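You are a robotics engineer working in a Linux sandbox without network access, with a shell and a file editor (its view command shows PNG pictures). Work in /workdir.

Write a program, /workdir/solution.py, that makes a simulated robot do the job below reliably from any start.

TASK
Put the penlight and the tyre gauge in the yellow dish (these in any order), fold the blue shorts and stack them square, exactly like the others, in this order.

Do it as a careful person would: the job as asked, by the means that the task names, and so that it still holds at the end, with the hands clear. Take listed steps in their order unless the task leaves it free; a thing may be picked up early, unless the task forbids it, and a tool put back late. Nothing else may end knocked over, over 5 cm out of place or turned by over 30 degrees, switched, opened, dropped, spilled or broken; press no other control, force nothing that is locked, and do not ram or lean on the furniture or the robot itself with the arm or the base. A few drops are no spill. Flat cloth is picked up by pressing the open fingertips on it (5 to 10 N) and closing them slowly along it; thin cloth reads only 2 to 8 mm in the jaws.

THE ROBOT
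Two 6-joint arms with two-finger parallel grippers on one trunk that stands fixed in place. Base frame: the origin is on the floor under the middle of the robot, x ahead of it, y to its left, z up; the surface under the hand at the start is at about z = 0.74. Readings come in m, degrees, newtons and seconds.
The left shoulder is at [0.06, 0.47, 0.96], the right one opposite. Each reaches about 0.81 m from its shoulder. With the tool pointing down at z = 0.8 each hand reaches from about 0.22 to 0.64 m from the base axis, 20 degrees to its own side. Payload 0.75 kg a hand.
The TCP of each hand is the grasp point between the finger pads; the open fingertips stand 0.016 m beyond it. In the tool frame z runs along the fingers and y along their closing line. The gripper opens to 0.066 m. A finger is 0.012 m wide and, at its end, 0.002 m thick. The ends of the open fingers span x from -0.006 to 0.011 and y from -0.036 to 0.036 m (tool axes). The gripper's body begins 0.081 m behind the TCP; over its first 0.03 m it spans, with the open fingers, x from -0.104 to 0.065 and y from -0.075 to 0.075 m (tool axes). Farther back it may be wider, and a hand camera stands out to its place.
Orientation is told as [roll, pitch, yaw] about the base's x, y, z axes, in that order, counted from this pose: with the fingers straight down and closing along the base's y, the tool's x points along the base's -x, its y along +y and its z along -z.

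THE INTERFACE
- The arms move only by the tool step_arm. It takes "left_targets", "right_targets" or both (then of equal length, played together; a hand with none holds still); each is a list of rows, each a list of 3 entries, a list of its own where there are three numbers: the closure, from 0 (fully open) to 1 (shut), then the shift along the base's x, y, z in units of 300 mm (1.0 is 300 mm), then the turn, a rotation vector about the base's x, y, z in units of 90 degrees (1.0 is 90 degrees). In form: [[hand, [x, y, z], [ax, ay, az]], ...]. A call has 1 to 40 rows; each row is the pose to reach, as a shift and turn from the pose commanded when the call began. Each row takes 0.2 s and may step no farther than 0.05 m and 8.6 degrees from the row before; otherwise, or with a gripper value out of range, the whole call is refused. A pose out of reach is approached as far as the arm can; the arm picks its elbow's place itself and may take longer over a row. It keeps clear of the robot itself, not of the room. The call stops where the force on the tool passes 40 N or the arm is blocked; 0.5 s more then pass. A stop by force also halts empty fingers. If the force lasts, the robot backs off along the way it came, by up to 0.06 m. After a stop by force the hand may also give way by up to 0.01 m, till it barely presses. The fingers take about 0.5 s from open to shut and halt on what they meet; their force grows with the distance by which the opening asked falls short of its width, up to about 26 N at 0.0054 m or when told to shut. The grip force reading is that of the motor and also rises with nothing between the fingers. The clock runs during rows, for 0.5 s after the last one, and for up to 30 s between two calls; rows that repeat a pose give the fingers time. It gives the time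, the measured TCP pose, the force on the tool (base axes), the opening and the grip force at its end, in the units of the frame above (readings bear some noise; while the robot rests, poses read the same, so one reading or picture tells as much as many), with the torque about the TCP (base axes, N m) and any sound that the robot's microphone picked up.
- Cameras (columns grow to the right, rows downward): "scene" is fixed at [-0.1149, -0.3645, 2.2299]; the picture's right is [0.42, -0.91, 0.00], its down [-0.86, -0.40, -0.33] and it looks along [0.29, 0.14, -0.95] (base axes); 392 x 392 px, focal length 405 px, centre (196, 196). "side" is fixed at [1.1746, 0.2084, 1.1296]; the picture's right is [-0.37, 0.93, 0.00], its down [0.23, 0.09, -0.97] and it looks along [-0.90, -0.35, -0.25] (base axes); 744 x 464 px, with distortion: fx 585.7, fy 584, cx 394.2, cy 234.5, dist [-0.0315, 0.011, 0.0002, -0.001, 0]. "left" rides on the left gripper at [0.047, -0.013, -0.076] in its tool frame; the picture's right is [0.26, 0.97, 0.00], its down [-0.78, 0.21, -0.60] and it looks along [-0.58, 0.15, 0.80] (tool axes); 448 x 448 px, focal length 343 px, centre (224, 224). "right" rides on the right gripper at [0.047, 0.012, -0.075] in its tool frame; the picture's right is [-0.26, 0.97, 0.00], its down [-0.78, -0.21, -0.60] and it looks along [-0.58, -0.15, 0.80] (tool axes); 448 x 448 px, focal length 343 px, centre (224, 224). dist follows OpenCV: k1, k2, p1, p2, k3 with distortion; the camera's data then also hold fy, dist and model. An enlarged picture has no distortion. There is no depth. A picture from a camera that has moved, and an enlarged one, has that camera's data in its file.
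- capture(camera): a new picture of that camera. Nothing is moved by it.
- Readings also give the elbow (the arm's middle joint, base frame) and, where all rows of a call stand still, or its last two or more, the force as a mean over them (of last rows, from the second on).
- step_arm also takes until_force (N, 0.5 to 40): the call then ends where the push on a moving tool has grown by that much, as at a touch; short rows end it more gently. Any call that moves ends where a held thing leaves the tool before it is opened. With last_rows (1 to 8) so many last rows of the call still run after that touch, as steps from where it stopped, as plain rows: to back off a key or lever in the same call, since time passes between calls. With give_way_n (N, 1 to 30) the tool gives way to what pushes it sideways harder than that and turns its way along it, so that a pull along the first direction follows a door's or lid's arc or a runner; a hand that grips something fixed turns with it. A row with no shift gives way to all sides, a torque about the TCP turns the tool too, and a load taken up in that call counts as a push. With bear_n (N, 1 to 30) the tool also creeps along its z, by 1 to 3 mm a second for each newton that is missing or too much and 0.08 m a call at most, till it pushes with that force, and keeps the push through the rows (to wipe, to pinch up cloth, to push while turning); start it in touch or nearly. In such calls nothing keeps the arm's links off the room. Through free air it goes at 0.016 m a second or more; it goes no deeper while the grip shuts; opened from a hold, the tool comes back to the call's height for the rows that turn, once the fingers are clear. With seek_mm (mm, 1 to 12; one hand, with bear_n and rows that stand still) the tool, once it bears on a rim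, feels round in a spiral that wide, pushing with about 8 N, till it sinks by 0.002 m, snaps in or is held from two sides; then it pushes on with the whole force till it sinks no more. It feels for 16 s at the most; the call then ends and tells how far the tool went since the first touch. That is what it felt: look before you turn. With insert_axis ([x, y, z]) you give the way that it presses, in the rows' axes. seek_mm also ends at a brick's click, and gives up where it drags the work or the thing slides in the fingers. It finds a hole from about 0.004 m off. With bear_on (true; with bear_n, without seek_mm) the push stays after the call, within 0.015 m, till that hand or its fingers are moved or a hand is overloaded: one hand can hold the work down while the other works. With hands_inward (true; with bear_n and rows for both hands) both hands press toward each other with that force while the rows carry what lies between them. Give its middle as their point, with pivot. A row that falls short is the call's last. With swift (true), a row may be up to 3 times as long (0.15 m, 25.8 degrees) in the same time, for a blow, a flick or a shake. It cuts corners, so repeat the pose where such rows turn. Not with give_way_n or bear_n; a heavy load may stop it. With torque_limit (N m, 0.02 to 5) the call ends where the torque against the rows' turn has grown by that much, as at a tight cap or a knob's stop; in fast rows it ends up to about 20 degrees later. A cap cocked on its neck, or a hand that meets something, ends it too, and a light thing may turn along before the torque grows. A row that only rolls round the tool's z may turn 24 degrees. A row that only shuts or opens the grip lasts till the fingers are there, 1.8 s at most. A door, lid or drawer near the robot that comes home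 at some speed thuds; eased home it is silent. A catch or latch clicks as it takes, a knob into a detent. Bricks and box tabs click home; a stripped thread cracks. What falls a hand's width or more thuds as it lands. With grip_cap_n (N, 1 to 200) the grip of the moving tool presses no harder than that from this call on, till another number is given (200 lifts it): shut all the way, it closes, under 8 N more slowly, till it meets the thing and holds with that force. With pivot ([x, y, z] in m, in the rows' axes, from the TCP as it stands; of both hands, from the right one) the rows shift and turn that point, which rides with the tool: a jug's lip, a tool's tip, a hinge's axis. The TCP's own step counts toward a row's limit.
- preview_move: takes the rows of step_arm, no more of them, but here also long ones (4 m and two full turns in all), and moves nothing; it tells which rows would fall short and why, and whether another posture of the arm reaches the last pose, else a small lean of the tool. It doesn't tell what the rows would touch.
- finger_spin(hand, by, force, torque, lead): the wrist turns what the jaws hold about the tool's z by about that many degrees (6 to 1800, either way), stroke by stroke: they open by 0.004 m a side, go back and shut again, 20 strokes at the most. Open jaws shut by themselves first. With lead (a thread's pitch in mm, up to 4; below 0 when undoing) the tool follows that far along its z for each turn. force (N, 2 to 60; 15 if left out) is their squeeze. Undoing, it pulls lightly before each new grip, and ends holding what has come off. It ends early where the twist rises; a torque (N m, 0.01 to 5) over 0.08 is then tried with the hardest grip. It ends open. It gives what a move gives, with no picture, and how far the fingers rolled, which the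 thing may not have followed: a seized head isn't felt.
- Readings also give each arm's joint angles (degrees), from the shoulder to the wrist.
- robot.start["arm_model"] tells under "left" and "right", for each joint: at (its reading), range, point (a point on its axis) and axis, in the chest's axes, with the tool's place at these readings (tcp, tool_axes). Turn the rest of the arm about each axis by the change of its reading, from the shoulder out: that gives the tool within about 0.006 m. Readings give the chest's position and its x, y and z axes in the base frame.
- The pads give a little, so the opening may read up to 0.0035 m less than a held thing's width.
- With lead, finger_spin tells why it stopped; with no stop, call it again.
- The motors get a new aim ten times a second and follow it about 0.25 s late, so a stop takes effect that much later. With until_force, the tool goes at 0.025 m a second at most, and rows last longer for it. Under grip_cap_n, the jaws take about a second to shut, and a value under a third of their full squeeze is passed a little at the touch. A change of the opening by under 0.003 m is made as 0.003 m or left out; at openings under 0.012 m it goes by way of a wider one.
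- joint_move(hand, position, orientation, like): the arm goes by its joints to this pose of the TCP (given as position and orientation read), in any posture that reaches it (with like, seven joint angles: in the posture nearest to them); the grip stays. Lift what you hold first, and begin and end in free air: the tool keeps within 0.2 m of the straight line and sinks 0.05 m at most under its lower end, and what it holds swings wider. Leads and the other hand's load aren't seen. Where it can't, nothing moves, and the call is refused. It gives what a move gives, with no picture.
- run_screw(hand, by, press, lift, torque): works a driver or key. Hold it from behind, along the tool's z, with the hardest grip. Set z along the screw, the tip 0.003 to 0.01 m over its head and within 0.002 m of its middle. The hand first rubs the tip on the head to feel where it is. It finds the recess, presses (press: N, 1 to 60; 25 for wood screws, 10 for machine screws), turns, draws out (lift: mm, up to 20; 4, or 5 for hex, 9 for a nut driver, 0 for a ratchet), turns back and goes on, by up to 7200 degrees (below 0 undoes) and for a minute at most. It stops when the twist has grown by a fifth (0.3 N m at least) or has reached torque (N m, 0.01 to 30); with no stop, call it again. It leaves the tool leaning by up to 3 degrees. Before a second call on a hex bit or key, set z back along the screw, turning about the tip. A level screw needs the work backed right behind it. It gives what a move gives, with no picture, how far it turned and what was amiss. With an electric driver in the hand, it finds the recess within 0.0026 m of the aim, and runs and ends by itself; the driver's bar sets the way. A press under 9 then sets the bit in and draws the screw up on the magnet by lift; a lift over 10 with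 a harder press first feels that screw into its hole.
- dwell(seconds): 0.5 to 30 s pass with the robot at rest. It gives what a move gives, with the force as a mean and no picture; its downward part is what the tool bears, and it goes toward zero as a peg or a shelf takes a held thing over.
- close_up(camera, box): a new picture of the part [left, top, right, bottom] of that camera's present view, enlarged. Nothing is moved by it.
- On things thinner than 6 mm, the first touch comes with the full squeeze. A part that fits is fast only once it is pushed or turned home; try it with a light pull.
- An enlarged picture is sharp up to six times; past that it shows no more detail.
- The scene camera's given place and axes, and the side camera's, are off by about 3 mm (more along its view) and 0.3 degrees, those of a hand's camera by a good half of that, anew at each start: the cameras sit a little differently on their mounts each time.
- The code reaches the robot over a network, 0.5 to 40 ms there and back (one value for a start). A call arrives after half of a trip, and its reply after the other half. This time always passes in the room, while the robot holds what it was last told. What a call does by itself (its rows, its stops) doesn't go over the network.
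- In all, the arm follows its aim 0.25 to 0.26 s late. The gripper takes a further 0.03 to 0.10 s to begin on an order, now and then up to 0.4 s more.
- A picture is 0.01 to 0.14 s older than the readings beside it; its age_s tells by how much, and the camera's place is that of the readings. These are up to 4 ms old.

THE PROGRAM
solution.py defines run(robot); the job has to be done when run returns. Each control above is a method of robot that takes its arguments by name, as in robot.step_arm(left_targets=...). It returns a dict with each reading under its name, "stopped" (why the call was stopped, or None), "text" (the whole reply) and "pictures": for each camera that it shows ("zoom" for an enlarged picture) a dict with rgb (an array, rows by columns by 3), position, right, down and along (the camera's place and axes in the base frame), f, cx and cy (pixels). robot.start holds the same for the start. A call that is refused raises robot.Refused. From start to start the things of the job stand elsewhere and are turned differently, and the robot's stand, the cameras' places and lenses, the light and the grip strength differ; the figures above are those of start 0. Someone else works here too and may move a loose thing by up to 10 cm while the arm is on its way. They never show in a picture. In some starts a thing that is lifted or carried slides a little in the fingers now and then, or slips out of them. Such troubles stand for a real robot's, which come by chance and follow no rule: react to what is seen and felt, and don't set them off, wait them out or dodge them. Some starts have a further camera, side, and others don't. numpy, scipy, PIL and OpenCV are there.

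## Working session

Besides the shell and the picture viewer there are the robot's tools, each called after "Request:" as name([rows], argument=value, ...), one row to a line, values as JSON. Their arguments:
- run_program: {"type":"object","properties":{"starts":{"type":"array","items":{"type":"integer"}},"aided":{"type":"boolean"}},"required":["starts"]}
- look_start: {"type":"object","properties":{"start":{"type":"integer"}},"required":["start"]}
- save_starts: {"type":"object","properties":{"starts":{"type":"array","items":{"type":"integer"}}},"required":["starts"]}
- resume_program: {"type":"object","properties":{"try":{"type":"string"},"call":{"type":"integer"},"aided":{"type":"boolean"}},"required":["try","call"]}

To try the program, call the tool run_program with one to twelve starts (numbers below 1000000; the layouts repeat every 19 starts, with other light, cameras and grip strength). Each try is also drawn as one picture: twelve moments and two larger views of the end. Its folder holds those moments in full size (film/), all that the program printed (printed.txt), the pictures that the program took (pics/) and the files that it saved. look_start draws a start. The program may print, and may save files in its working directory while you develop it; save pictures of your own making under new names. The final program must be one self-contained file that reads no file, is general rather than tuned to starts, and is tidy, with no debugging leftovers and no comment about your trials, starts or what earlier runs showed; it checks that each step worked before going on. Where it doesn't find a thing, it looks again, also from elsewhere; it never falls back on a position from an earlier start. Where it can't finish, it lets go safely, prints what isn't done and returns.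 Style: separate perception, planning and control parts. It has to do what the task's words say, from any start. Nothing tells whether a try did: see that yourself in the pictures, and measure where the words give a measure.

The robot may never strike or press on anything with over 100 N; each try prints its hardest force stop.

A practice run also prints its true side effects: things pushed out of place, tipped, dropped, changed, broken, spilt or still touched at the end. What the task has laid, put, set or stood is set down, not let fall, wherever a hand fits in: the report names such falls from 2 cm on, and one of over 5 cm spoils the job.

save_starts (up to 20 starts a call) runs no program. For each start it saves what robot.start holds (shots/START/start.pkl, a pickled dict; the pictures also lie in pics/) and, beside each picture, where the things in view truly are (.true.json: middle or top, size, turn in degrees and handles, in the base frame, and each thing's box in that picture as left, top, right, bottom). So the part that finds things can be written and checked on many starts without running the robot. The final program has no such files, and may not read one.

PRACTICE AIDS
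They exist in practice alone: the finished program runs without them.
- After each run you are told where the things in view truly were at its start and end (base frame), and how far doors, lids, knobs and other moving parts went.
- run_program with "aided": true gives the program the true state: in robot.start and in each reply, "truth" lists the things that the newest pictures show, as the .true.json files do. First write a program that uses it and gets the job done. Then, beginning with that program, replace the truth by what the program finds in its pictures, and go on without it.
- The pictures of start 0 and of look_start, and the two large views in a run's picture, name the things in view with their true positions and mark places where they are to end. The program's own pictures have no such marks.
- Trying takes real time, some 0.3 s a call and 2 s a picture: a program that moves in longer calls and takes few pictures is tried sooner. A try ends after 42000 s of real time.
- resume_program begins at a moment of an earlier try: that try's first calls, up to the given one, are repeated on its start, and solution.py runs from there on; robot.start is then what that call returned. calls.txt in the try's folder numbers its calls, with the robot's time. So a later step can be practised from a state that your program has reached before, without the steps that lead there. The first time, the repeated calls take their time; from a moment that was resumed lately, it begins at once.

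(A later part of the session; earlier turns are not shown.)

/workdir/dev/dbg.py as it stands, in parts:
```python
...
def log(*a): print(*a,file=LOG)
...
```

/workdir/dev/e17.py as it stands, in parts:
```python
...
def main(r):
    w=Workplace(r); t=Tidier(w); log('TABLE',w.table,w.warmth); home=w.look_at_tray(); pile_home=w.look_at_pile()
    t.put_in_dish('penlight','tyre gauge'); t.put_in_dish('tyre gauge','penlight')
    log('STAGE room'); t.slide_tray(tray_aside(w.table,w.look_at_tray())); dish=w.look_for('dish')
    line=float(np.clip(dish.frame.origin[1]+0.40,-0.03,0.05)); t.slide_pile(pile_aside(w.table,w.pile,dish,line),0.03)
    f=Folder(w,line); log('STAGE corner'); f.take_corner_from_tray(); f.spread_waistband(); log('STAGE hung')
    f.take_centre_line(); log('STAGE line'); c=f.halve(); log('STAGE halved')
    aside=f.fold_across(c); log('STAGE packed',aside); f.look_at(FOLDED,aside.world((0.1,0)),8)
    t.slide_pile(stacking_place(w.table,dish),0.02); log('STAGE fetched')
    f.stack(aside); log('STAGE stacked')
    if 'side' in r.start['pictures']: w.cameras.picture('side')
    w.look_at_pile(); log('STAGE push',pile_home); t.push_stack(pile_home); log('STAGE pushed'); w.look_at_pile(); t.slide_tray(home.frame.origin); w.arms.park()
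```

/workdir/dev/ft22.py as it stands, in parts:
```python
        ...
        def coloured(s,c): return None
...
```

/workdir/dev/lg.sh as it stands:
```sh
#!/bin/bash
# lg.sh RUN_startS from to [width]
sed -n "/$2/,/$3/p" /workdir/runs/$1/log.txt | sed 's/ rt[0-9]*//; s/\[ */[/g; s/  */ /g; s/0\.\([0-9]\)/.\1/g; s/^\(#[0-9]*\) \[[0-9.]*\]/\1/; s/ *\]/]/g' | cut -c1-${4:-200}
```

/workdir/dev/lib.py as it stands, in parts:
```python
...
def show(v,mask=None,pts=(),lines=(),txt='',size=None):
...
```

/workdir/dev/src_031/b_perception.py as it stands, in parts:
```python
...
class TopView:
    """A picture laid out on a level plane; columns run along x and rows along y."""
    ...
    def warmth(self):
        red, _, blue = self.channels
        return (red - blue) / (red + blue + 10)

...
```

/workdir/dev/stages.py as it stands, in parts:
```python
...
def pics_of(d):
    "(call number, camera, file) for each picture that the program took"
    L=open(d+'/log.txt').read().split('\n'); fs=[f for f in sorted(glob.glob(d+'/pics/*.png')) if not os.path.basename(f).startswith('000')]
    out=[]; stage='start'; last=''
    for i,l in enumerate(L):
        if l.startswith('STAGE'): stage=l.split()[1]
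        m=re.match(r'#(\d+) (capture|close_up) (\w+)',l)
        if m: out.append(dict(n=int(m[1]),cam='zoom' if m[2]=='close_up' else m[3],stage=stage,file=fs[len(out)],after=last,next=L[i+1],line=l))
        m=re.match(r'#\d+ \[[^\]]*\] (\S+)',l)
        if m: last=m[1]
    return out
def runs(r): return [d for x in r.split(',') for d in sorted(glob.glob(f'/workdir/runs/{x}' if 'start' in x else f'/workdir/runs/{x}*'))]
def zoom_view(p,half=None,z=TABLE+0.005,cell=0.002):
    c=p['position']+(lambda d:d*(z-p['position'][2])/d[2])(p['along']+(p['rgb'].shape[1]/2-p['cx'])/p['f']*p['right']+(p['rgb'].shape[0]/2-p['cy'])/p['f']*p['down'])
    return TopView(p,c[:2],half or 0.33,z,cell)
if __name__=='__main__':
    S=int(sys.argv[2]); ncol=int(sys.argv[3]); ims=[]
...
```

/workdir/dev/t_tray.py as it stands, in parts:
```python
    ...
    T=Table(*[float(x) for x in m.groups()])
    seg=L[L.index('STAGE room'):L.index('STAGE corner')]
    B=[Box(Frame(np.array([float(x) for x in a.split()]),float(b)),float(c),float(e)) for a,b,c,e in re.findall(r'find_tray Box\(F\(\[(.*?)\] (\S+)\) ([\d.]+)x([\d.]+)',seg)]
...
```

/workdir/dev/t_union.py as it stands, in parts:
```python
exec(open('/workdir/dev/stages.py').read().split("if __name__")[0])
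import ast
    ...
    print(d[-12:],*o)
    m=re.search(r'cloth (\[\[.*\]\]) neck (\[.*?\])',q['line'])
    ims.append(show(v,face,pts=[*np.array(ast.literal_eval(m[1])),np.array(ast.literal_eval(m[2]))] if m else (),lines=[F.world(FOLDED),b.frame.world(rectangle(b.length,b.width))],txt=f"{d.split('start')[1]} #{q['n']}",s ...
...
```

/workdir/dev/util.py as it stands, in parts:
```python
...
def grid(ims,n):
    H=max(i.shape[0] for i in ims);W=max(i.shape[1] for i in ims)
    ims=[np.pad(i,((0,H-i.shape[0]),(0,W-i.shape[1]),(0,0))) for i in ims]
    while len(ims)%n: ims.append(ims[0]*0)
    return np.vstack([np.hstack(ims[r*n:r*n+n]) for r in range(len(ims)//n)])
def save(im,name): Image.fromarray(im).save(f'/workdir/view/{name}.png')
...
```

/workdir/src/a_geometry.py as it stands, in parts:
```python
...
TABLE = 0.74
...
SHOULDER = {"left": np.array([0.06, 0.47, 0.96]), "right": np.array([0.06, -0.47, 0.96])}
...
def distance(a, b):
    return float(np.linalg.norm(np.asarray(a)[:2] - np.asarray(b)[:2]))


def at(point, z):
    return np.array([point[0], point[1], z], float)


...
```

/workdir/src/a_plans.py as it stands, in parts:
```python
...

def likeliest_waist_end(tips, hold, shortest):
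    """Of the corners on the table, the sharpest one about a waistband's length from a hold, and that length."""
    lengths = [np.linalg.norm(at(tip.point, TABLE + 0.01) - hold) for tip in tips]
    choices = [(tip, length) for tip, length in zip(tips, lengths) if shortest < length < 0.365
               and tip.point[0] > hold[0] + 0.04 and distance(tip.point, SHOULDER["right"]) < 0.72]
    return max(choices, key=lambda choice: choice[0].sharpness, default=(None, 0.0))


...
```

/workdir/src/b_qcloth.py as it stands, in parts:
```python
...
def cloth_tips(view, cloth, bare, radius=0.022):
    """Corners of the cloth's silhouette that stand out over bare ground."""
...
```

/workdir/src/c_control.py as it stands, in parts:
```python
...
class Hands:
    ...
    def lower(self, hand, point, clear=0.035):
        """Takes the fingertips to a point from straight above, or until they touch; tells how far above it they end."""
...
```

View /workdir/view/a.png

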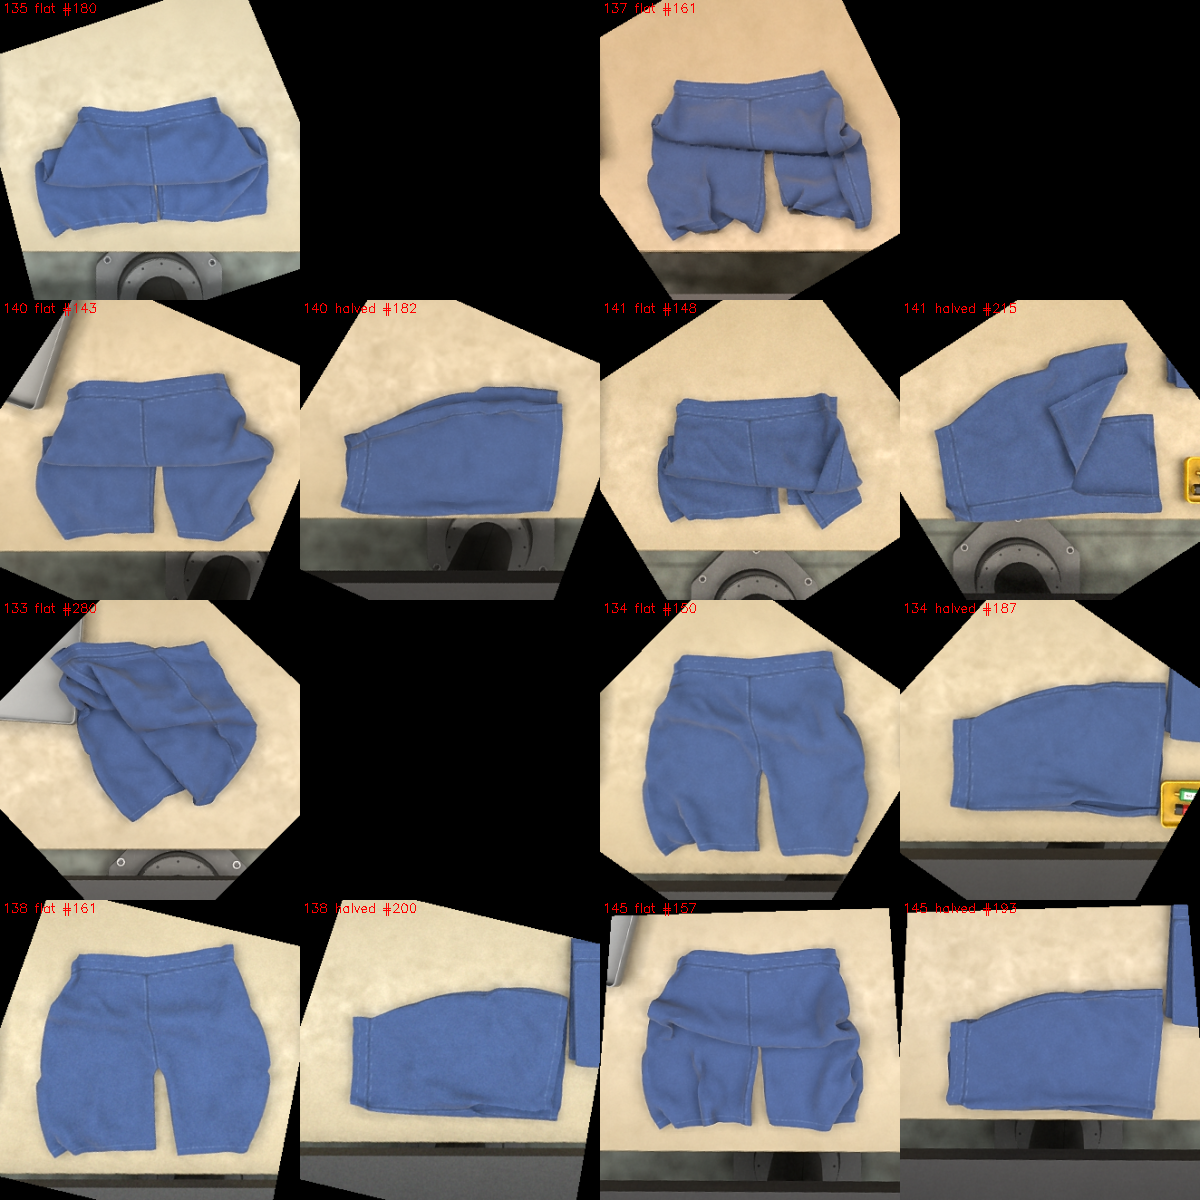

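```bash
cd /workdir; cat > dev/t_rounds.py <<'EOF'
# one line per restart round: which true corner was picked, evidence, and what followed
exec(open('/workdir/dev/stages.py').read().split("if __name__")[0])
import ast
for d in runs(sys.argv[1]):
    L=open(d+'/log.txt').read().split('\n'); C=None; o=None; ev=[]
    def near(p):
        dd=np.linalg.norm(C[:,:2]-np.array(p)[:2],axis=1); k=np.argsort(dd); return ''.join('ABCD'[j] for j in k if dd[j]<0.045) or f'?{"ABCD"[k[0]].lower()}{dd[k[0]]*100:.0f}'
    if not any('STAGE table' in l for l in L) and len(sys.argv)<3: continue
    print('==',d[-8:]); o=''
    for l in L:
        m=re.search(r'cloth (\[\[.*\]\]) neck',l)
        if m: C=np.array(ast.literal_eval(m[1]))
        if l.startswith(('STAGE table','STAGE corner')):
            if o: print('  ',o)
            o=''; ev=[]
        if '= waistband_evidence' in l: ev.append(int(1000*float(l.split()[-1])))
        m=re.match(r'#(\d+) \[([\d.]+) rt\d+\] (\S+) \| (\w) \[([^\]]*)\].*? o([\d.]+)',l)
        if m and m[3].startswith('pinch<pinch_tip'):
            p=[float(x) for x in m[5].split()]; o+=f" {'#'+m[1]+' ev'+str(ev) if not o else ''} {m[4]}:{near(p)}({float(m[6])*1000:.1f})"
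        if m and m[3].startswith('pinch<take_anywhere'): o+=f" #{m[1]} ev{ev} any{m[4]}"
        if 'likeliest_waist_end' in l: o+=' -' if 'None' in l else ' +'+l.split()[-1].strip(')')[1:]
        if m and m[3].startswith('stretch<hang'): 
            P=re.findall(r'\| \w \[([^\]]*)\]',l); sp=np.linalg.norm(np.diff([[float(x) for x in p.split()] for p in P],axis=0)); o=re.sub(r' span\S+$','',o)+f' span{sp:.3f}'
        if l.startswith('STAGE hung'): o+=' HUNG'
        if l.startswith('SETBACK'): o+=' !'+l[8:40]
    print('  ',o[:300])
EOF
python3 dev/t_rounds.py 032 all
```

```text
== start133
    #135 ev[] l:D(2.9) - - +.339 +.318 - +.302 +.354 +.334 - - +.347 +.329 +.353 +.333 -
    #228 ev[4, 12, 16, 2, 3, 2, 5, 1] l:?c5(4.0) - +.361 +.340  r:B(4.3) span0.387 - - +.354 +.333  r:?b9(2.2) span0.349 HUNG !the waistband's middle is not ca
    #383 ev[2, 2, 6, 4, 8, 1, 3, 3, 1, 1, 2] l:B(4.0) - -
    #432 ev[9, 0, 0, 1, 1, 1] l:?b8(3.2) +.311  r:D(2.5) span0.326 HUNG !the shorts do not lie flat
    #473 ev[0, 0, 14, 2, 0, 2, 1, 1, 1, 2, 1] l:?a15(2.5) +.326 - - - -
    #541 ev[1, 1, 0, 0, 1, 1, 2, 1, 2, 0] l:?c11(4.7) - +.317  r:B(2.5) span0.401
    #587 ev[4, 9, 0, 0, 5, 0, 3] l:A(0.0)
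    #623 ev[5, 2, 5, 0, 0, 1, 0] l:AC(1.8) - +.356 - !the waistband is not found !the waistband is not found !the shorts lie in its way
== start134
    #125 ev[] l:D(2.4) +.360 +.290  r:C(3.8) span0.331 HUNG
== start135
    #135 ev[] l:D(3.7) - - +.337 - - +.310 +.323  r:C(2.9) span0.330 HUNG !the hands would meet
    #218 ev[27, 32, 0, 31, 16, 0, 13, 4, 3, 5] r:?c5(4.8)
    #241 ev[4, 0, 51, 9, 12, 3] l:D(2.4) - +.299 +.353 +.328  r:?b13(2.9) span0.383 +.290 - !the shorts are not to be seen
    !the shorts are not to be seen
    !the shorts are not to be seen
    !the shorts are not to be seen
    !the shorts are not to be seen
    !the shorts are not to be seen
    !the shorts are not to be seen !the shorts are not to be seen !the shorts are not to be seen
== start137
    #124 ev[] l:D(1.4) - - - - - +.320  r:C(3.8) span0.341 HUNG !the hands would meet
    #203 ev[22, 1, 8, 0, 2, 0, 1, 0, 8] l:C(0.0)
    #224 ev[31, 1, 5, 1, 4, 11, 19, 0, 6] l:?d9(3.2) +.311  r:C(3.8) span0.392 +.359 +.361  r:D(2.8) span0.387 - +.316  r:DC(2.4) span0.372 +.364 +.345  r:?d11(3.8) span0.397
    #337 ev[39, 31, 0, 0, 0] l:DC(9.5) - +.334  r:?a6(3.8) span0.383 - - -
    #391 ev[0, 0, 1, 0, 0, 1, 3, 2, 4] l:?b5(2.4) - -
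    #427 ev[0, 6, 3, 8, 0, 0, 1, 2, 13, 1, 13, 0] l:?d7(3.2) +.312  r:?c10(3.2) span0.346 HUNG !the shorts do not lie flat
    #465 ev[1, 1, 1, 0, 2, 1, 5, 0, 12] l:?d15(3.2) - - - - -
    #505 ev[9, 2, 0, 8, 0, 23, 4, 4] l:?d10(5.9) - - - - -
    #549 ev[65, 8, 0, 16, 6, 11, 0, 0, 0, 7, 8] r:?c13(5.9)
    #605 ev[0, 0, 0, 0, 0, 0, 0, 5, 2, 71, 2, 62] l:?b7(3.5) +.357 +.334 - - - -
    #657 ev[0, 0, 5, 2, 0, 0, 5, 5, 0, 2, 3, 6] l:C(5.6) - - !the waistband is not found !the waistband is not found !the shorts lie in its way
== start138
    #138 ev[] l:D(2.7) +.305  r:C(2.7) span0.334 HUNG
== start140
    #120 ev[] l:D(2.5) +.305  r:C(3.6) span0.332 HUNG !the shorts are not folded neatly
    #312 ev[1, 7, 0, 3, 4, 0, 0] l:B(4.0) - -
    #363 ev[24, 13, 26, 5, 9, 0, 0, 4, 3] r:?d11(4.3)
    #409 ev[6, 8, 0, 0, 16, 0, 0, 55, 35, 37] l:?b11(4.0) +.326  r:?c15(2.5) span0.333 HUNG !the shorts do not lie flat
    #465 ev[1, 3, 1, 0, 2, 5, 13, 11] r:B(3.2)
    #491 ev[1, 13, 5, 10, 0, 0, 1, 1] r:?c11(1.8)
    #515 ev[3, 7, 0, 1, 4, 3, 31] l:C(3.6) - - - - -
    !the left hand does not reach [ 0 !the left hand does not reach [ 0 !the shorts lie in its way
== start141
    #125 ev[] l:D(2.0) +.320  r:C(4.6) span0.333 HUNG !the shorts are not halved neatly
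    #227 ev[7, 4, 4, 43, 44] l:C(2.7) +.294 !the right hand does not reach [0
    #255 ev[6, 7, 3, 2, 2, 4, 6] r:?a17(3.6)
    #303 ev[1, 1, 2, 0, 0, 2, 2, 3, 0, 8] l:?c8(7.1) +.299 -
    #339 ev[2, 2, 4, 3, 2, 2, 3, 4, 3] l:?b7(2.0) +.346 +.323  r:C(3.4) span0.384 +.361 +.337  r:D(3.6) span0.382
    #405 ev[5, 11, 4, 15, 4, 37, 2, 7, 15, 14] r:?c8(2.4)
    #429 ev[9, 10, 3, 8, 10, 7, 27, 22] l:?c8(6.3) +.323  r:?d9(0.0) - +.350 +.364  r:?a9(3.1) span0.370 - - !the waistband is not found
    #502 ev[11, 2, 2, 3, 5, 9, 47, 14] l:D(2.2) +.310 - +.291 - -
    #554 ev[4, 2, 2, 32, 5, 2, 5, 23, 12, 36] r:?b9(4.1)
    #578 ev[9, 9, 3, 27, 10, 5, 4, 7] l:?b7(3.1) +.288  r:?b10(2.4) span0.383 - +.287  r:?b10(0.0) +.341 +.318  r:?c7(3.1) span0.334 HUNG !the shorts do not lie flat !the shorts do not lie flat !the shorts lie in its way
== start142
    #150 ev[] l:D(1.8) +.326  r:C(2.7) span0.359 HUNG
== start144
    #138 ev[] l:D(2.5) +.291  r:C(3.4) span0.313 HUNG
== start145
    #134 ev[] l:D(2.7) +.314  r:C(3.6) span0.331 HUNG
== start146
    #129 ev[] l:D(2.4) - - - - - +.340 +.315  r:A(3.1) span0.381 - - +.312  r:C(0.0) +.347 +.321  r:B(2.2) span0.400 -
    #235 ev[1, 0, 2, 0, 0, 4, 1, 8, 2, 36, 42, 8] l:?c14(2.9) +.287 +.360 +.336  r:?a5(3.6) span0.385 - +.352 +.325  r:?a5(5.0) span0.387 -
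    #319 ev[0, 2, 2, 3, 3, 0, 0, 0, 0, 0, 1, 5] r:A(3.4)
    #363 ev[5, 0, 4, 11, 0, 14, 14, 39, 51] r:?b11(3.6)
    #386 ev[1, 0, 44, 1, 16, 10] l:C(2.2) +.338 +.314  r:D(2.9) span0.350 HUNG !the shorts do not lie flat
    #431 ev[7, 5, 1, 0, 0, 4, 2, 2, 2, 5, 4, 3] l:?c7(2.9) - +.356 +.332  r:?d12(3.4) span0.404 +.323  r:D(3.8) span0.398 +.321 -
    #503 ev[10, 0, 1, 0, 2, 37] l:?b6(2.4) +.312 +.320 +.342 +.317 - +.298
    #570 ev[27, 5, 1, 0, 0, 0, 0, 0, 0, 1, 1, 2, 0] r:D(2.9)
    !the left hand does not reach [ 0 !the left hand does not reach [ 0 !the shorts lie in its way
== start151
    !the dish is not to be seen !the dish is not to be seen !the dish is not to be seen !the dish is not to be seen !the dish is not to be seen
```

```bash
cd /workdir; cat dev/t_trail.py; dev/lg.sh 032_start133 "^#135" "^#175" 170 | grep -v "^   = find" | head -70
```

```text
exec(open('/workdir/dev/stages.py').read().split("if __name__")[0])
import ast
ims=[]; S=int(sys.argv[2])
for d in runs(sys.argv[1]):
    P=pics_of(d); k=0
    for q in P:
        if q['cam']=='zoom' and q['after'].startswith('trail_from'):
            m=re.search(r'cloth (\[\[.*\]\]) neck (\[.*?\])',q['line']); v=zoom_view(pic(q['file']),0.19,TABLE+0.01,0.0015); k+=1
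            if k>int(sys.argv[4]): break
            C=np.array(ast.literal_eval(m[1])) if m else None
            ims.append(show(v,pts=[*C] if m else (),txt=f"{d.split('start')[1]} #{q['n']} z"+' '.join(f'{100*(c[2]-TABLE):.0f}' for c in C),size=S))
save(grid(ims,int(sys.argv[3])),'a')
#135 pinch<pinch_tip | l [.616 .41 .765] e[-11 2 -22] F[-1 0 -1] o.0029 g31 y-3 t3
#136 raise_clear<spread_waistband | l [.621 .41 1.077] e[5 1 -23] F[-1 -1 -4] o.0029 g30 y-3 t17
#137 raise_clear<spread_waistband | l [.517 .246 1.373] e[17 -4 -17] F[4 -1 1] o.0029 g30 y-27 t67
#138 trail_from_corner<spread_waistband | l [.345 -.098 1.359] e[5 -3 -11] F[-2 7 -8] o.0029 g30 y-49 t94
#139 trail_from_corner<spread_waistband | l [.351 .157 1.033] e[1 -1 8] F[0 -1 1] o.0029 g30 y-32 t2
#140 close_up scene cloth [[.318, -.056, .741], [.459, -.149, .741], [.358, .153, .741], [.342, .164, 1.014]] neck [.384, .188, .835] open .29 top 1.031
 = likeliest_waist_end (None, .000)
#141 trail_from_corner<spread_waistband | l [.344 -.099 1.359] e[4 -4 -11] F[-1 6 -7] o.0025 g29 y-4 t94
#142 trail_from_corner<spread_waistband | l [.35 .156 1.031] e[0 -3 6] F[1 -1 0] o.0025 g30 y13 t2
#143 close_up scene cloth [[.302, -.053, .741], [.431, -.182, .741], [.346, .144, .741], [.337, .173, 1.002]] neck [.385, .181, .81] open .31 top 1.029
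 = likeliest_waist_end (None, .000)
#144 trail_from_corner<spread_waistband | l [.341 -.1 1.36] e[1 -5 -10] F[-3 7 -8] o.0025 g29 y-105 t93
#145 trail_from_corner<spread_waistband | l [.351 .154 1.03] e[1 -4 5] F[1 -1 0] o.0025 g29 y-87 t1
#146 close_up scene cloth [[.376, -.071, .752], [.263, -.047, .741], [.484, .011, .773], [.373, .162, 1.006]] neck [.439, .111, .826] open .3 top 1.028
 = likeliest_waist_end (([.475, .01], [-.973, .23], .6131045), .339)
#147 second_corner<spread_waistband | l [.351 .156 1.002] e[1 -2 7] F[0 -1 2] o.0025 g29 y-87 t1
#148 close_up scene cloth [[.376, -.071, .752], [.263, -.047, .741], [.485, .011, .773], [.373, .163, .978]] neck [.44, .119, .799] open .31 top 1.0
 = likeliest_waist_end (([.477, .01], [-.98, .197], .624025), .318)
#149 hover<pinch_tip | r [.455 .004 .811] e[-1 -5 2] F[-1 -3 1] o.0454 g0 y44 t20
#150 capture right
 = tip_near None
#151 release<pinch_tip | r [.455 .005 .81] e[-1 -5 1] F[0 -2 1] o.0454 g0 y44 t20
#152 withdraw<release | r [.441 -.007 .864] e[0 -3 -21] F[4 5 -1] o.0454 g0 y44 t18
#153 park<spread_waistband | r [.113 -.73 1.002] e[3 0 2] F[1 -4 -1] o.0454 g0 y-45 t2
#154 trail_from_corner<spread_waistband | l [.344 -.099 1.36] e[4 -5 -10] F[-1 7 -8] o.0025 g29 y47 t94
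#155 trail_from_corner<spread_waistband | l [.348 .158 1.031] e[-2 -1 6] F[0 -1 1] o.0025 g29 y63 t1
#156 close_up scene cloth [[.332, -.07, .742], [.329, -.225, .741], [.363, .114, .741], [.325, .159, .999]] neck [.348, .144, .803] open .29 top 1.028
 = likeliest_waist_end (None, .000)
#157 trail_from_corner<spread_waistband | l [.343 -.099 1.359] e[3 -5 -12] F[-3 6 -7] o.0025 g30 y-80 t93
#158 trail_from_corner<spread_waistband | l [.35 .157 1.033] e[0 -2 8] F[0 -1 1] o.0025 g29 y-62 t1
#159 close_up scene cloth [[.361, -.055, .742], [.318, -.198, .741], [.445, .11, .741], [.361, .179, 1.002]] neck [.407, .152, .81] open .31 top 1.029
 = likeliest_waist_end (([.444, .108], [-.893, -.449], .6349454), .302)
#160 hover<pinch_tip | r [.425 .085 .808] e[-3 -6 1] F[-4 -4 1] o.0454 g0 y82 t35
#161 capture right
 = tip_near None
#162 release<pinch_tip | r [.426 .085 .808] e[-2 -6 1] F[-2 -3 2] o.0454 g0 y82 t35
#163 withdraw<release | r [.419 .052 .852] e[-4 -4 -24] F[4 4 -2] o.0454 g0 y82 t34
#164 park<spread_waistband | r [.11 -.732 1.003] e[0 -2 3] F[1 -3 0] o.0454 g0 y-45 t2
#165 trail_from_corner<spread_waistband | l [.342 -.1 1.36] e[2 -5 -10] F[-2 4 -5] o.0025 g29 y-164 t92
#166 trail_from_corner<spread_waistband | l [.349 .157 1.032] e[-1 -2 7] F[0 -1 1] o.0029 g30 y-147 t1
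#167 close_up scene cloth [[.383, -.077, .748], [.356, -.013, .741], [.488, -.01, .786], [.375, .143, 1.01]] neck [.457, .096, .835] open .24 top 1.029
 = likeliest_waist_end (([.484, -.008], [-.966, .258], .600624), .354)
#168 second_corner<spread_waistband | l [.348 .16 1.003] e[-2 2 8] F[1 -1 1] o.0029 g30 y-147 t1
#169 close_up scene cloth [[.383, -.077, .748], [.356, -.013, .741], [.489, -.009, .785], [.374, .148, .981]] neck [.457, .109, .808] open .25 top 1.0
 = likeliest_waist_end (([.484, -.009], [-.959, .282], .60842437), .334)
#170 hover<pinch_tip | r [.462 -.011 .814] e[-3 -4 5] F[0 -1 1] o.0454 g0 y39 t16
#171 capture right
 = tip_near None
#172 release<pinch_tip | r [.462 -.011 .813] e[-3 -4 4] F[-1 -1 2] o.0454 g0 y39 t16
#173 withdraw<release | r [.45 -.021 .868] e[-1 -4 -19] F[4 5 -1] o.0454 g0 y39 t14
#174 park<spread_waistband | r [.109 -.732 1.003] e[-1 -2 3] F[0 -2 1] o.0454 g0 y-45 t2
#175 trail_from_corner<spread_waistband | l [.341 -.085 1.337] e[1 10 -33] F[-1 6 -6] o.0025 g30 y99 t90
```

```bash
cd /workdir; cat > dev/t_trail2.py <<'EOF'
# trail zooms, each followed by the right hand's picture where one was taken
exec(open('/workdir/dev/stages.py').read().split("if __name__")[0])
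import ast
ims=[]; S=int(sys.argv[2])
for d in runs(sys.argv[1]):
    P=pics_of(d); C=None
    for q in P:
        if q['stage'] not in sys.argv[4].split(','): 
            if ims and q['stage']=='down': break
            continue
        m=re.search(r'cloth (\[\[.*\]\]) neck (\[.*?\])',q['line'])
        if m: C=np.array(ast.literal_eval(m[1]))
        if q['cam']=='zoom' and q['after'].startswith('trail_from'):
            v=zoom_view(pic(q['file']),0.19,TABLE+0.01,0.0015)
            ims.append(show(v,pts=[*C],txt=f"{d.split('start')[1]} #{q['n']} z"+' '.join(f'{100*(c[2]-TABLE):.0f}' for c in C),size=S))
        if q['cam']=='right':
            i=cv2.resize(pic(q['file'])['rgb'],(S,S),interpolation=cv2.INTER_AREA); cv2.putText(i,f"#{q['n']} "+q['next'][13:34],(2,12),0,0.42,(255,0,0),1); ims.append(i)
save(grid(ims,int(sys.argv[3])),'a')
EOF
python3 dev/t_trail2.py 032_start133,032_start146 220 7 corner
```

```text
(no output)
```

View /workdir/view/a.png

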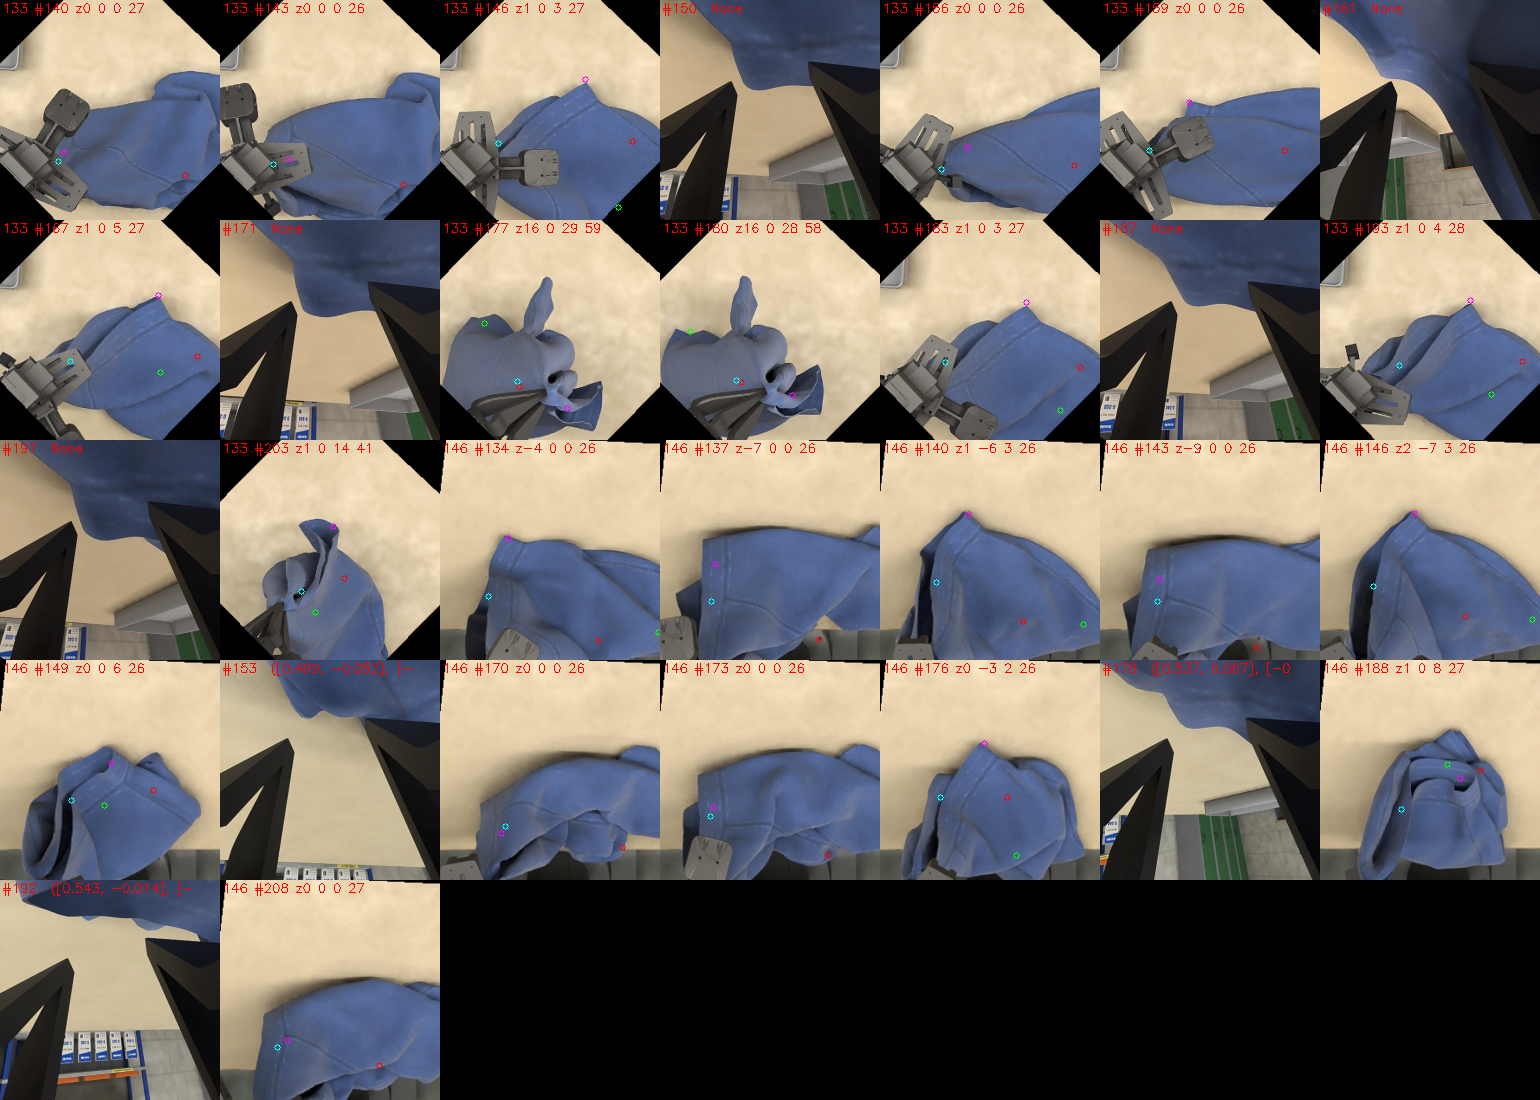

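```bash
cd /workdir; cat > dev/t_trail3.py <<'EOF'
# every trail from the tray corner: where C was, whether a tip showed there, what rejected it, what the hand camera said
exec(open('/workdir/dev/stages.py').read().split("if __name__")[0])
import ast
for d in runs(sys.argv[1]):
    P={q['n']:q for q in pics_of(d)}; L=open(d+'/log.txt').read().split('\n'); H=None; o=''; k=0
    for i,l in enumerate(L):
        if l.startswith(('STAGE hung','STAGE down')): break
        m=re.match(r'#(\d+) \[[^\]]*\] (\S+) \| (\w) \[([^\]]*)\].*? o([\d.]+) g\d+ y(\S+)',l)
        if m and m[3]=='l': H=np.array([float(x) for x in m[4].split()]); yaw=m[6]; last=m[2]
        if m and m[2].startswith('pinch<pinch_tip') and m[3]=='r': o+=f' open{float(m[5])*1000:.1f}'
        m=re.match(r'#(\d+) close_up scene cloth (\[\[.*\]\]) neck',l)
        if m and 'likeliest' in L[i+1]:
            C=np.array(ast.literal_eval(m[2]))[2]; v=TopView(pic(P[int(m[1])]['file']),H[:2]+(0.08,-0.08),0.2,TABLE+0.01,0.0015)
            w=np.median(v.warmth()[v.warmth()>0.04]); tips=cloth_tips(v,v.coloured('blue'),v.warmth()>0.4*w)
            t=min(tips,key=lambda t:distance(t.point,C),default=None); s=''
            if t and distance(t.point,C)<0.035: s=f"tip{np.round((t.point-C[:2])*1000).astype(int)} sh{t.sharpness:.2f} len{np.linalg.norm(at(t.point,TABLE+0.01)-H):.3f} r{distance(t.point,SHOULDER['right']):.2f}"
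            if last.startswith('trail'): 
                k+=1
                if o: print(o)
                o=f"{d[-3:]} {k:2d} y{yaw:>4} dC{np.round((C[:2]-H[:2])*100).astype(int)} z{100*(C[2]-TABLE):.0f} {s}"
            else: o+=f" low z{100*(C[2]-TABLE):.0f}"
            o+=' NONE' if 'None' in L[i+1] else ' pick%d'%(1000*distance(ast.literal_eval(re.search(r'\(\((\[.*?\])',L[i+1])[1]),C))
        if '= tip_near' in l and o:
            o+=' hand '+('None' if 'None' in l else str(np.round((np.array(ast.literal_eval(re.search(r'\((\[.*?\])',l)[1]))-C[:2])*1000).astype(int)))
    print(o)
EOF
python3 dev/t_trail3.py 031,032
```

```text
114  1 y -32 dC[10 -7] z0 tip[-4 -3] sh0.61 len0.306 r0.67 pick5 hand [ 5 19]
115  1 y -32 dC[11 -9] z1 tip[-32 -10] sh0.64 len0.305 r0.65 pick31 hand None
115  2 y  13 dC[ 10 -10] z1 tip[-8  2] sh0.57 len0.310 r0.66 pick8 hand [10 15]
116  1 y -32 dC[11 -6] z1 tip[-8 -1] sh0.62 len0.308 r0.69 pick8 hand [16 13]
117  1 y -32 dC[10 -9] z2 tip[11 -3] sh0.64 len0.315 r0.67 pick10 hand [ 5 11]
118  1 y -32 dC[-9 -5] z-1  NONE
118  2 y  13 dC[-8 -4] z-0  NONE
119  1 y -32 dC[ 9 -6] z0 tip[-8 -3] sh0.59 len0.295 r0.67 pick8 hand [19  3]
122  1 y -31 dC[10 -8] z2 tip[ 0 -1] sh0.58 len0.309 r0.67 pick2 hand [14 23]
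123  1 y -32 dC[ 9 -9] z1 tip[-4  4] sh0.59 len0.303 r0.66 pick5 hand None
123  2 y  13 dC[  8 -11] z1 tip[-6  4] sh0.59 len0.303 r0.63 pick84 low z1 pick85 hand [ 23 -85]
123  3 y -87 dC[ 9 -7] z4 tip[31 -7] sh0.56 len0.310 r0.68 pick115 low z4 pick113 hand None
123  4 y  63 dC[  7 -14] z2 tip[-7  4] sh0.54 len0.313 r0.60 pick58 low z1 pick57 hand None
123  5 y -62 dC[11 -9] z4 tip[10  2] sh0.58 len0.312 r0.67 pick10 hand [28  9]
125  1 y -32 dC[  8 -11] z4 tip[ 19 -12] sh0.62 len0.323 r0.63 pick21 hand [ 17 -14]
127  1 y -31 dC[11 -5] z4 tip[8 2] sh0.62 len0.305 r0.70 pick137 low z4 pick139 hand [  13 -135]
127  2 y  14 dC[ 5 -6] z3 tip[6 3] sh0.62 len0.291 r0.66 pick6 hand None
127  3 y -86 dC[ 10 -12] z4 tip[28 -9] sh0.55 len0.329 r0.65 pick28 hand [ 39 -20]
130  1 y -32 dC[10 -7] z1 tip[-12   1] sh0.61 len0.295 r0.67 pick11 hand [-4 12]
132  1 y -32 dC[ 7 -3] z0  NONE
132  2 y  13 dC[ 3 -4] z0  NONE
132  3 y -87 dC[ 15 -12] z3 tip[8 1] sh0.61 len0.341 r0.68 pick8 low z2 pick5 hand [ 9 22]
132  4 y  63 dC[ 6 -5] z0  NONE
132  5 y -62 dC[13 -8] z0 tip[-1  1] sh0.68 len0.318 r0.69 pick1 hand [3 7]
133  1 y -32 dC[1 0] z0  NONE
133  2 y  13 dC[ 0 -1] z0  NONE
133  3 y -87 dC[ 13 -14] z3 tip[-9 -2] sh0.62 len0.339 r0.63 pick9 low z3 pick8 hand None
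133  4 y  63 dC[ 2 -4] z0  NONE
133  5 y -62 dC[10 -5] z0 tip[-1 -2] sh0.64 len0.302 r0.69 pick2 hand None
133  6 y-147 dC[ 14 -17] z5 tip[-4  4] sh0.60 len0.353 r0.63 pick4 low z5 pick5 hand None
133  7 y  98 dC[ -6 -11] z29  NONE
133  8 y  94 dC[ -3 -12] z28  NONE
133  9 y-117 dC[ 13 -15] z3 tip[-10  -1] sh0.59 len0.347 r0.63 pick8 low z2 pick9 hand None
133 10 y 168 dC[ 13 -15] z4 tip[-8  0] sh0.62 len0.353 r0.63 pick7 low z4 pick8 hand None
133 11 y 108 dC[12 -9] z14 tip[-8 -8] sh0.57 len0.456 r0.57 NONE
134  1 y -32 dC[  8 -12] z2 tip[ 0 -1] sh0.63 len0.313 r0.63 pick84 low z2 pick1 hand [11 14] open3.8
135  1 y -32 dC[3 1] z0  NONE
135  2 y  14 dC[2 1] z0  NONE
135  3 y -86 dC[  6 -17] z4 tip[-2  4] sh0.56 len0.337 r0.57 pick5 low z-5 NONE
135  4 y  64 dC[-2  1] z0 tip[1 4] sh0.64 len0.288 r0.68 NONE
135  5 y -61 dC[  6 -11] z1 tip[-5  3] sh0.61 len0.310 r0.61 pick5 hand None
135  6 y-146 dC[ 11 -10] z1 tip[2 3] sh0.57 len0.323 r0.66 pick5 hand [ 6 11] open2.9
137  1 y -32 dC[-6 -2] z0  NONE
137  2 y  13 dC[-6 -1] z0  NONE
137  3 y -87 dC[ 4 -1] z0  NONE
137  4 y  63 dC[ 0 -1] z0  NONE
137  5 y -62 dC[4 0] z0  NONE
137  6 y-147 dC[14 -9] z0 tip[-6  1] sh0.61 len0.320 r0.68 pick5 hand [9 8] open3.8
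138  1 y -32 dC[  9 -10] z3 tip[ 2 -3] sh0.62 len0.306 r0.65 pick2 hand [11 12] open2.7
140  1 y -32 dC[ 9 -8] z3 tip[ 8 -2] sh0.63 len0.304 r0.67 pick8 hand [10 12] open3.6
141  1 y -32 dC[13 -7] z3 tip[  9 -25] sh0.63 len0.320 r0.68 pick26 hand [12 -4] open4.6
142  1 y -32 dC[ 11 -13] z1 tip[2 1] sh0.59 len0.325 r0.64 pick1 hand [6 5] open2.7
144  1 y -32 dC[ 6 -5] z3 tip[12 -6] sh0.60 len0.292 r0.67 pick14 hand [ 5 12] open3.4
145  1 y -32 dC[11 -9] z3 tip[ 5 -3] sh0.61 len0.314 r0.66 pick5 hand [16 18] open3.6
146  1 y -31 dC[10 -1] z0 tip[1 5] sh0.60 len0.295 r0.73 NONE
146  2 y  14 dC[5 1] z0  NONE
146  3 y -86 dC[14 -4] z3 tip[3 6] sh0.63 len0.314 r0.73 NONE
146  4 y  64 dC[3 1] z0  NONE
146  5 y -61 dC[14 -5] z3 tip[1 7] sh0.64 len0.315 r0.72 NONE
146  6 y-146 dC[ 9 -8] z6 tip[27  3] sh0.54 len0.313 r0.68 pick81 low z6 pick81 hand [ 13 -84] open3.1
146  7 y 104 dC[-3  0] z0  NONE
146  8 y -11 dC[1 2] z0  NONE
146  9 y-116 dC[13 -7] z2 tip[-2  7] sh0.63 len0.313 r0.70 pick8 hand [15 23] open0.0
146 10 y 169 dC[  6 -13] z8  pick81 low z9 pick82 hand [85 -1] open2.2
146 11 y  39 dC[-1 -1] z0  NONE
```

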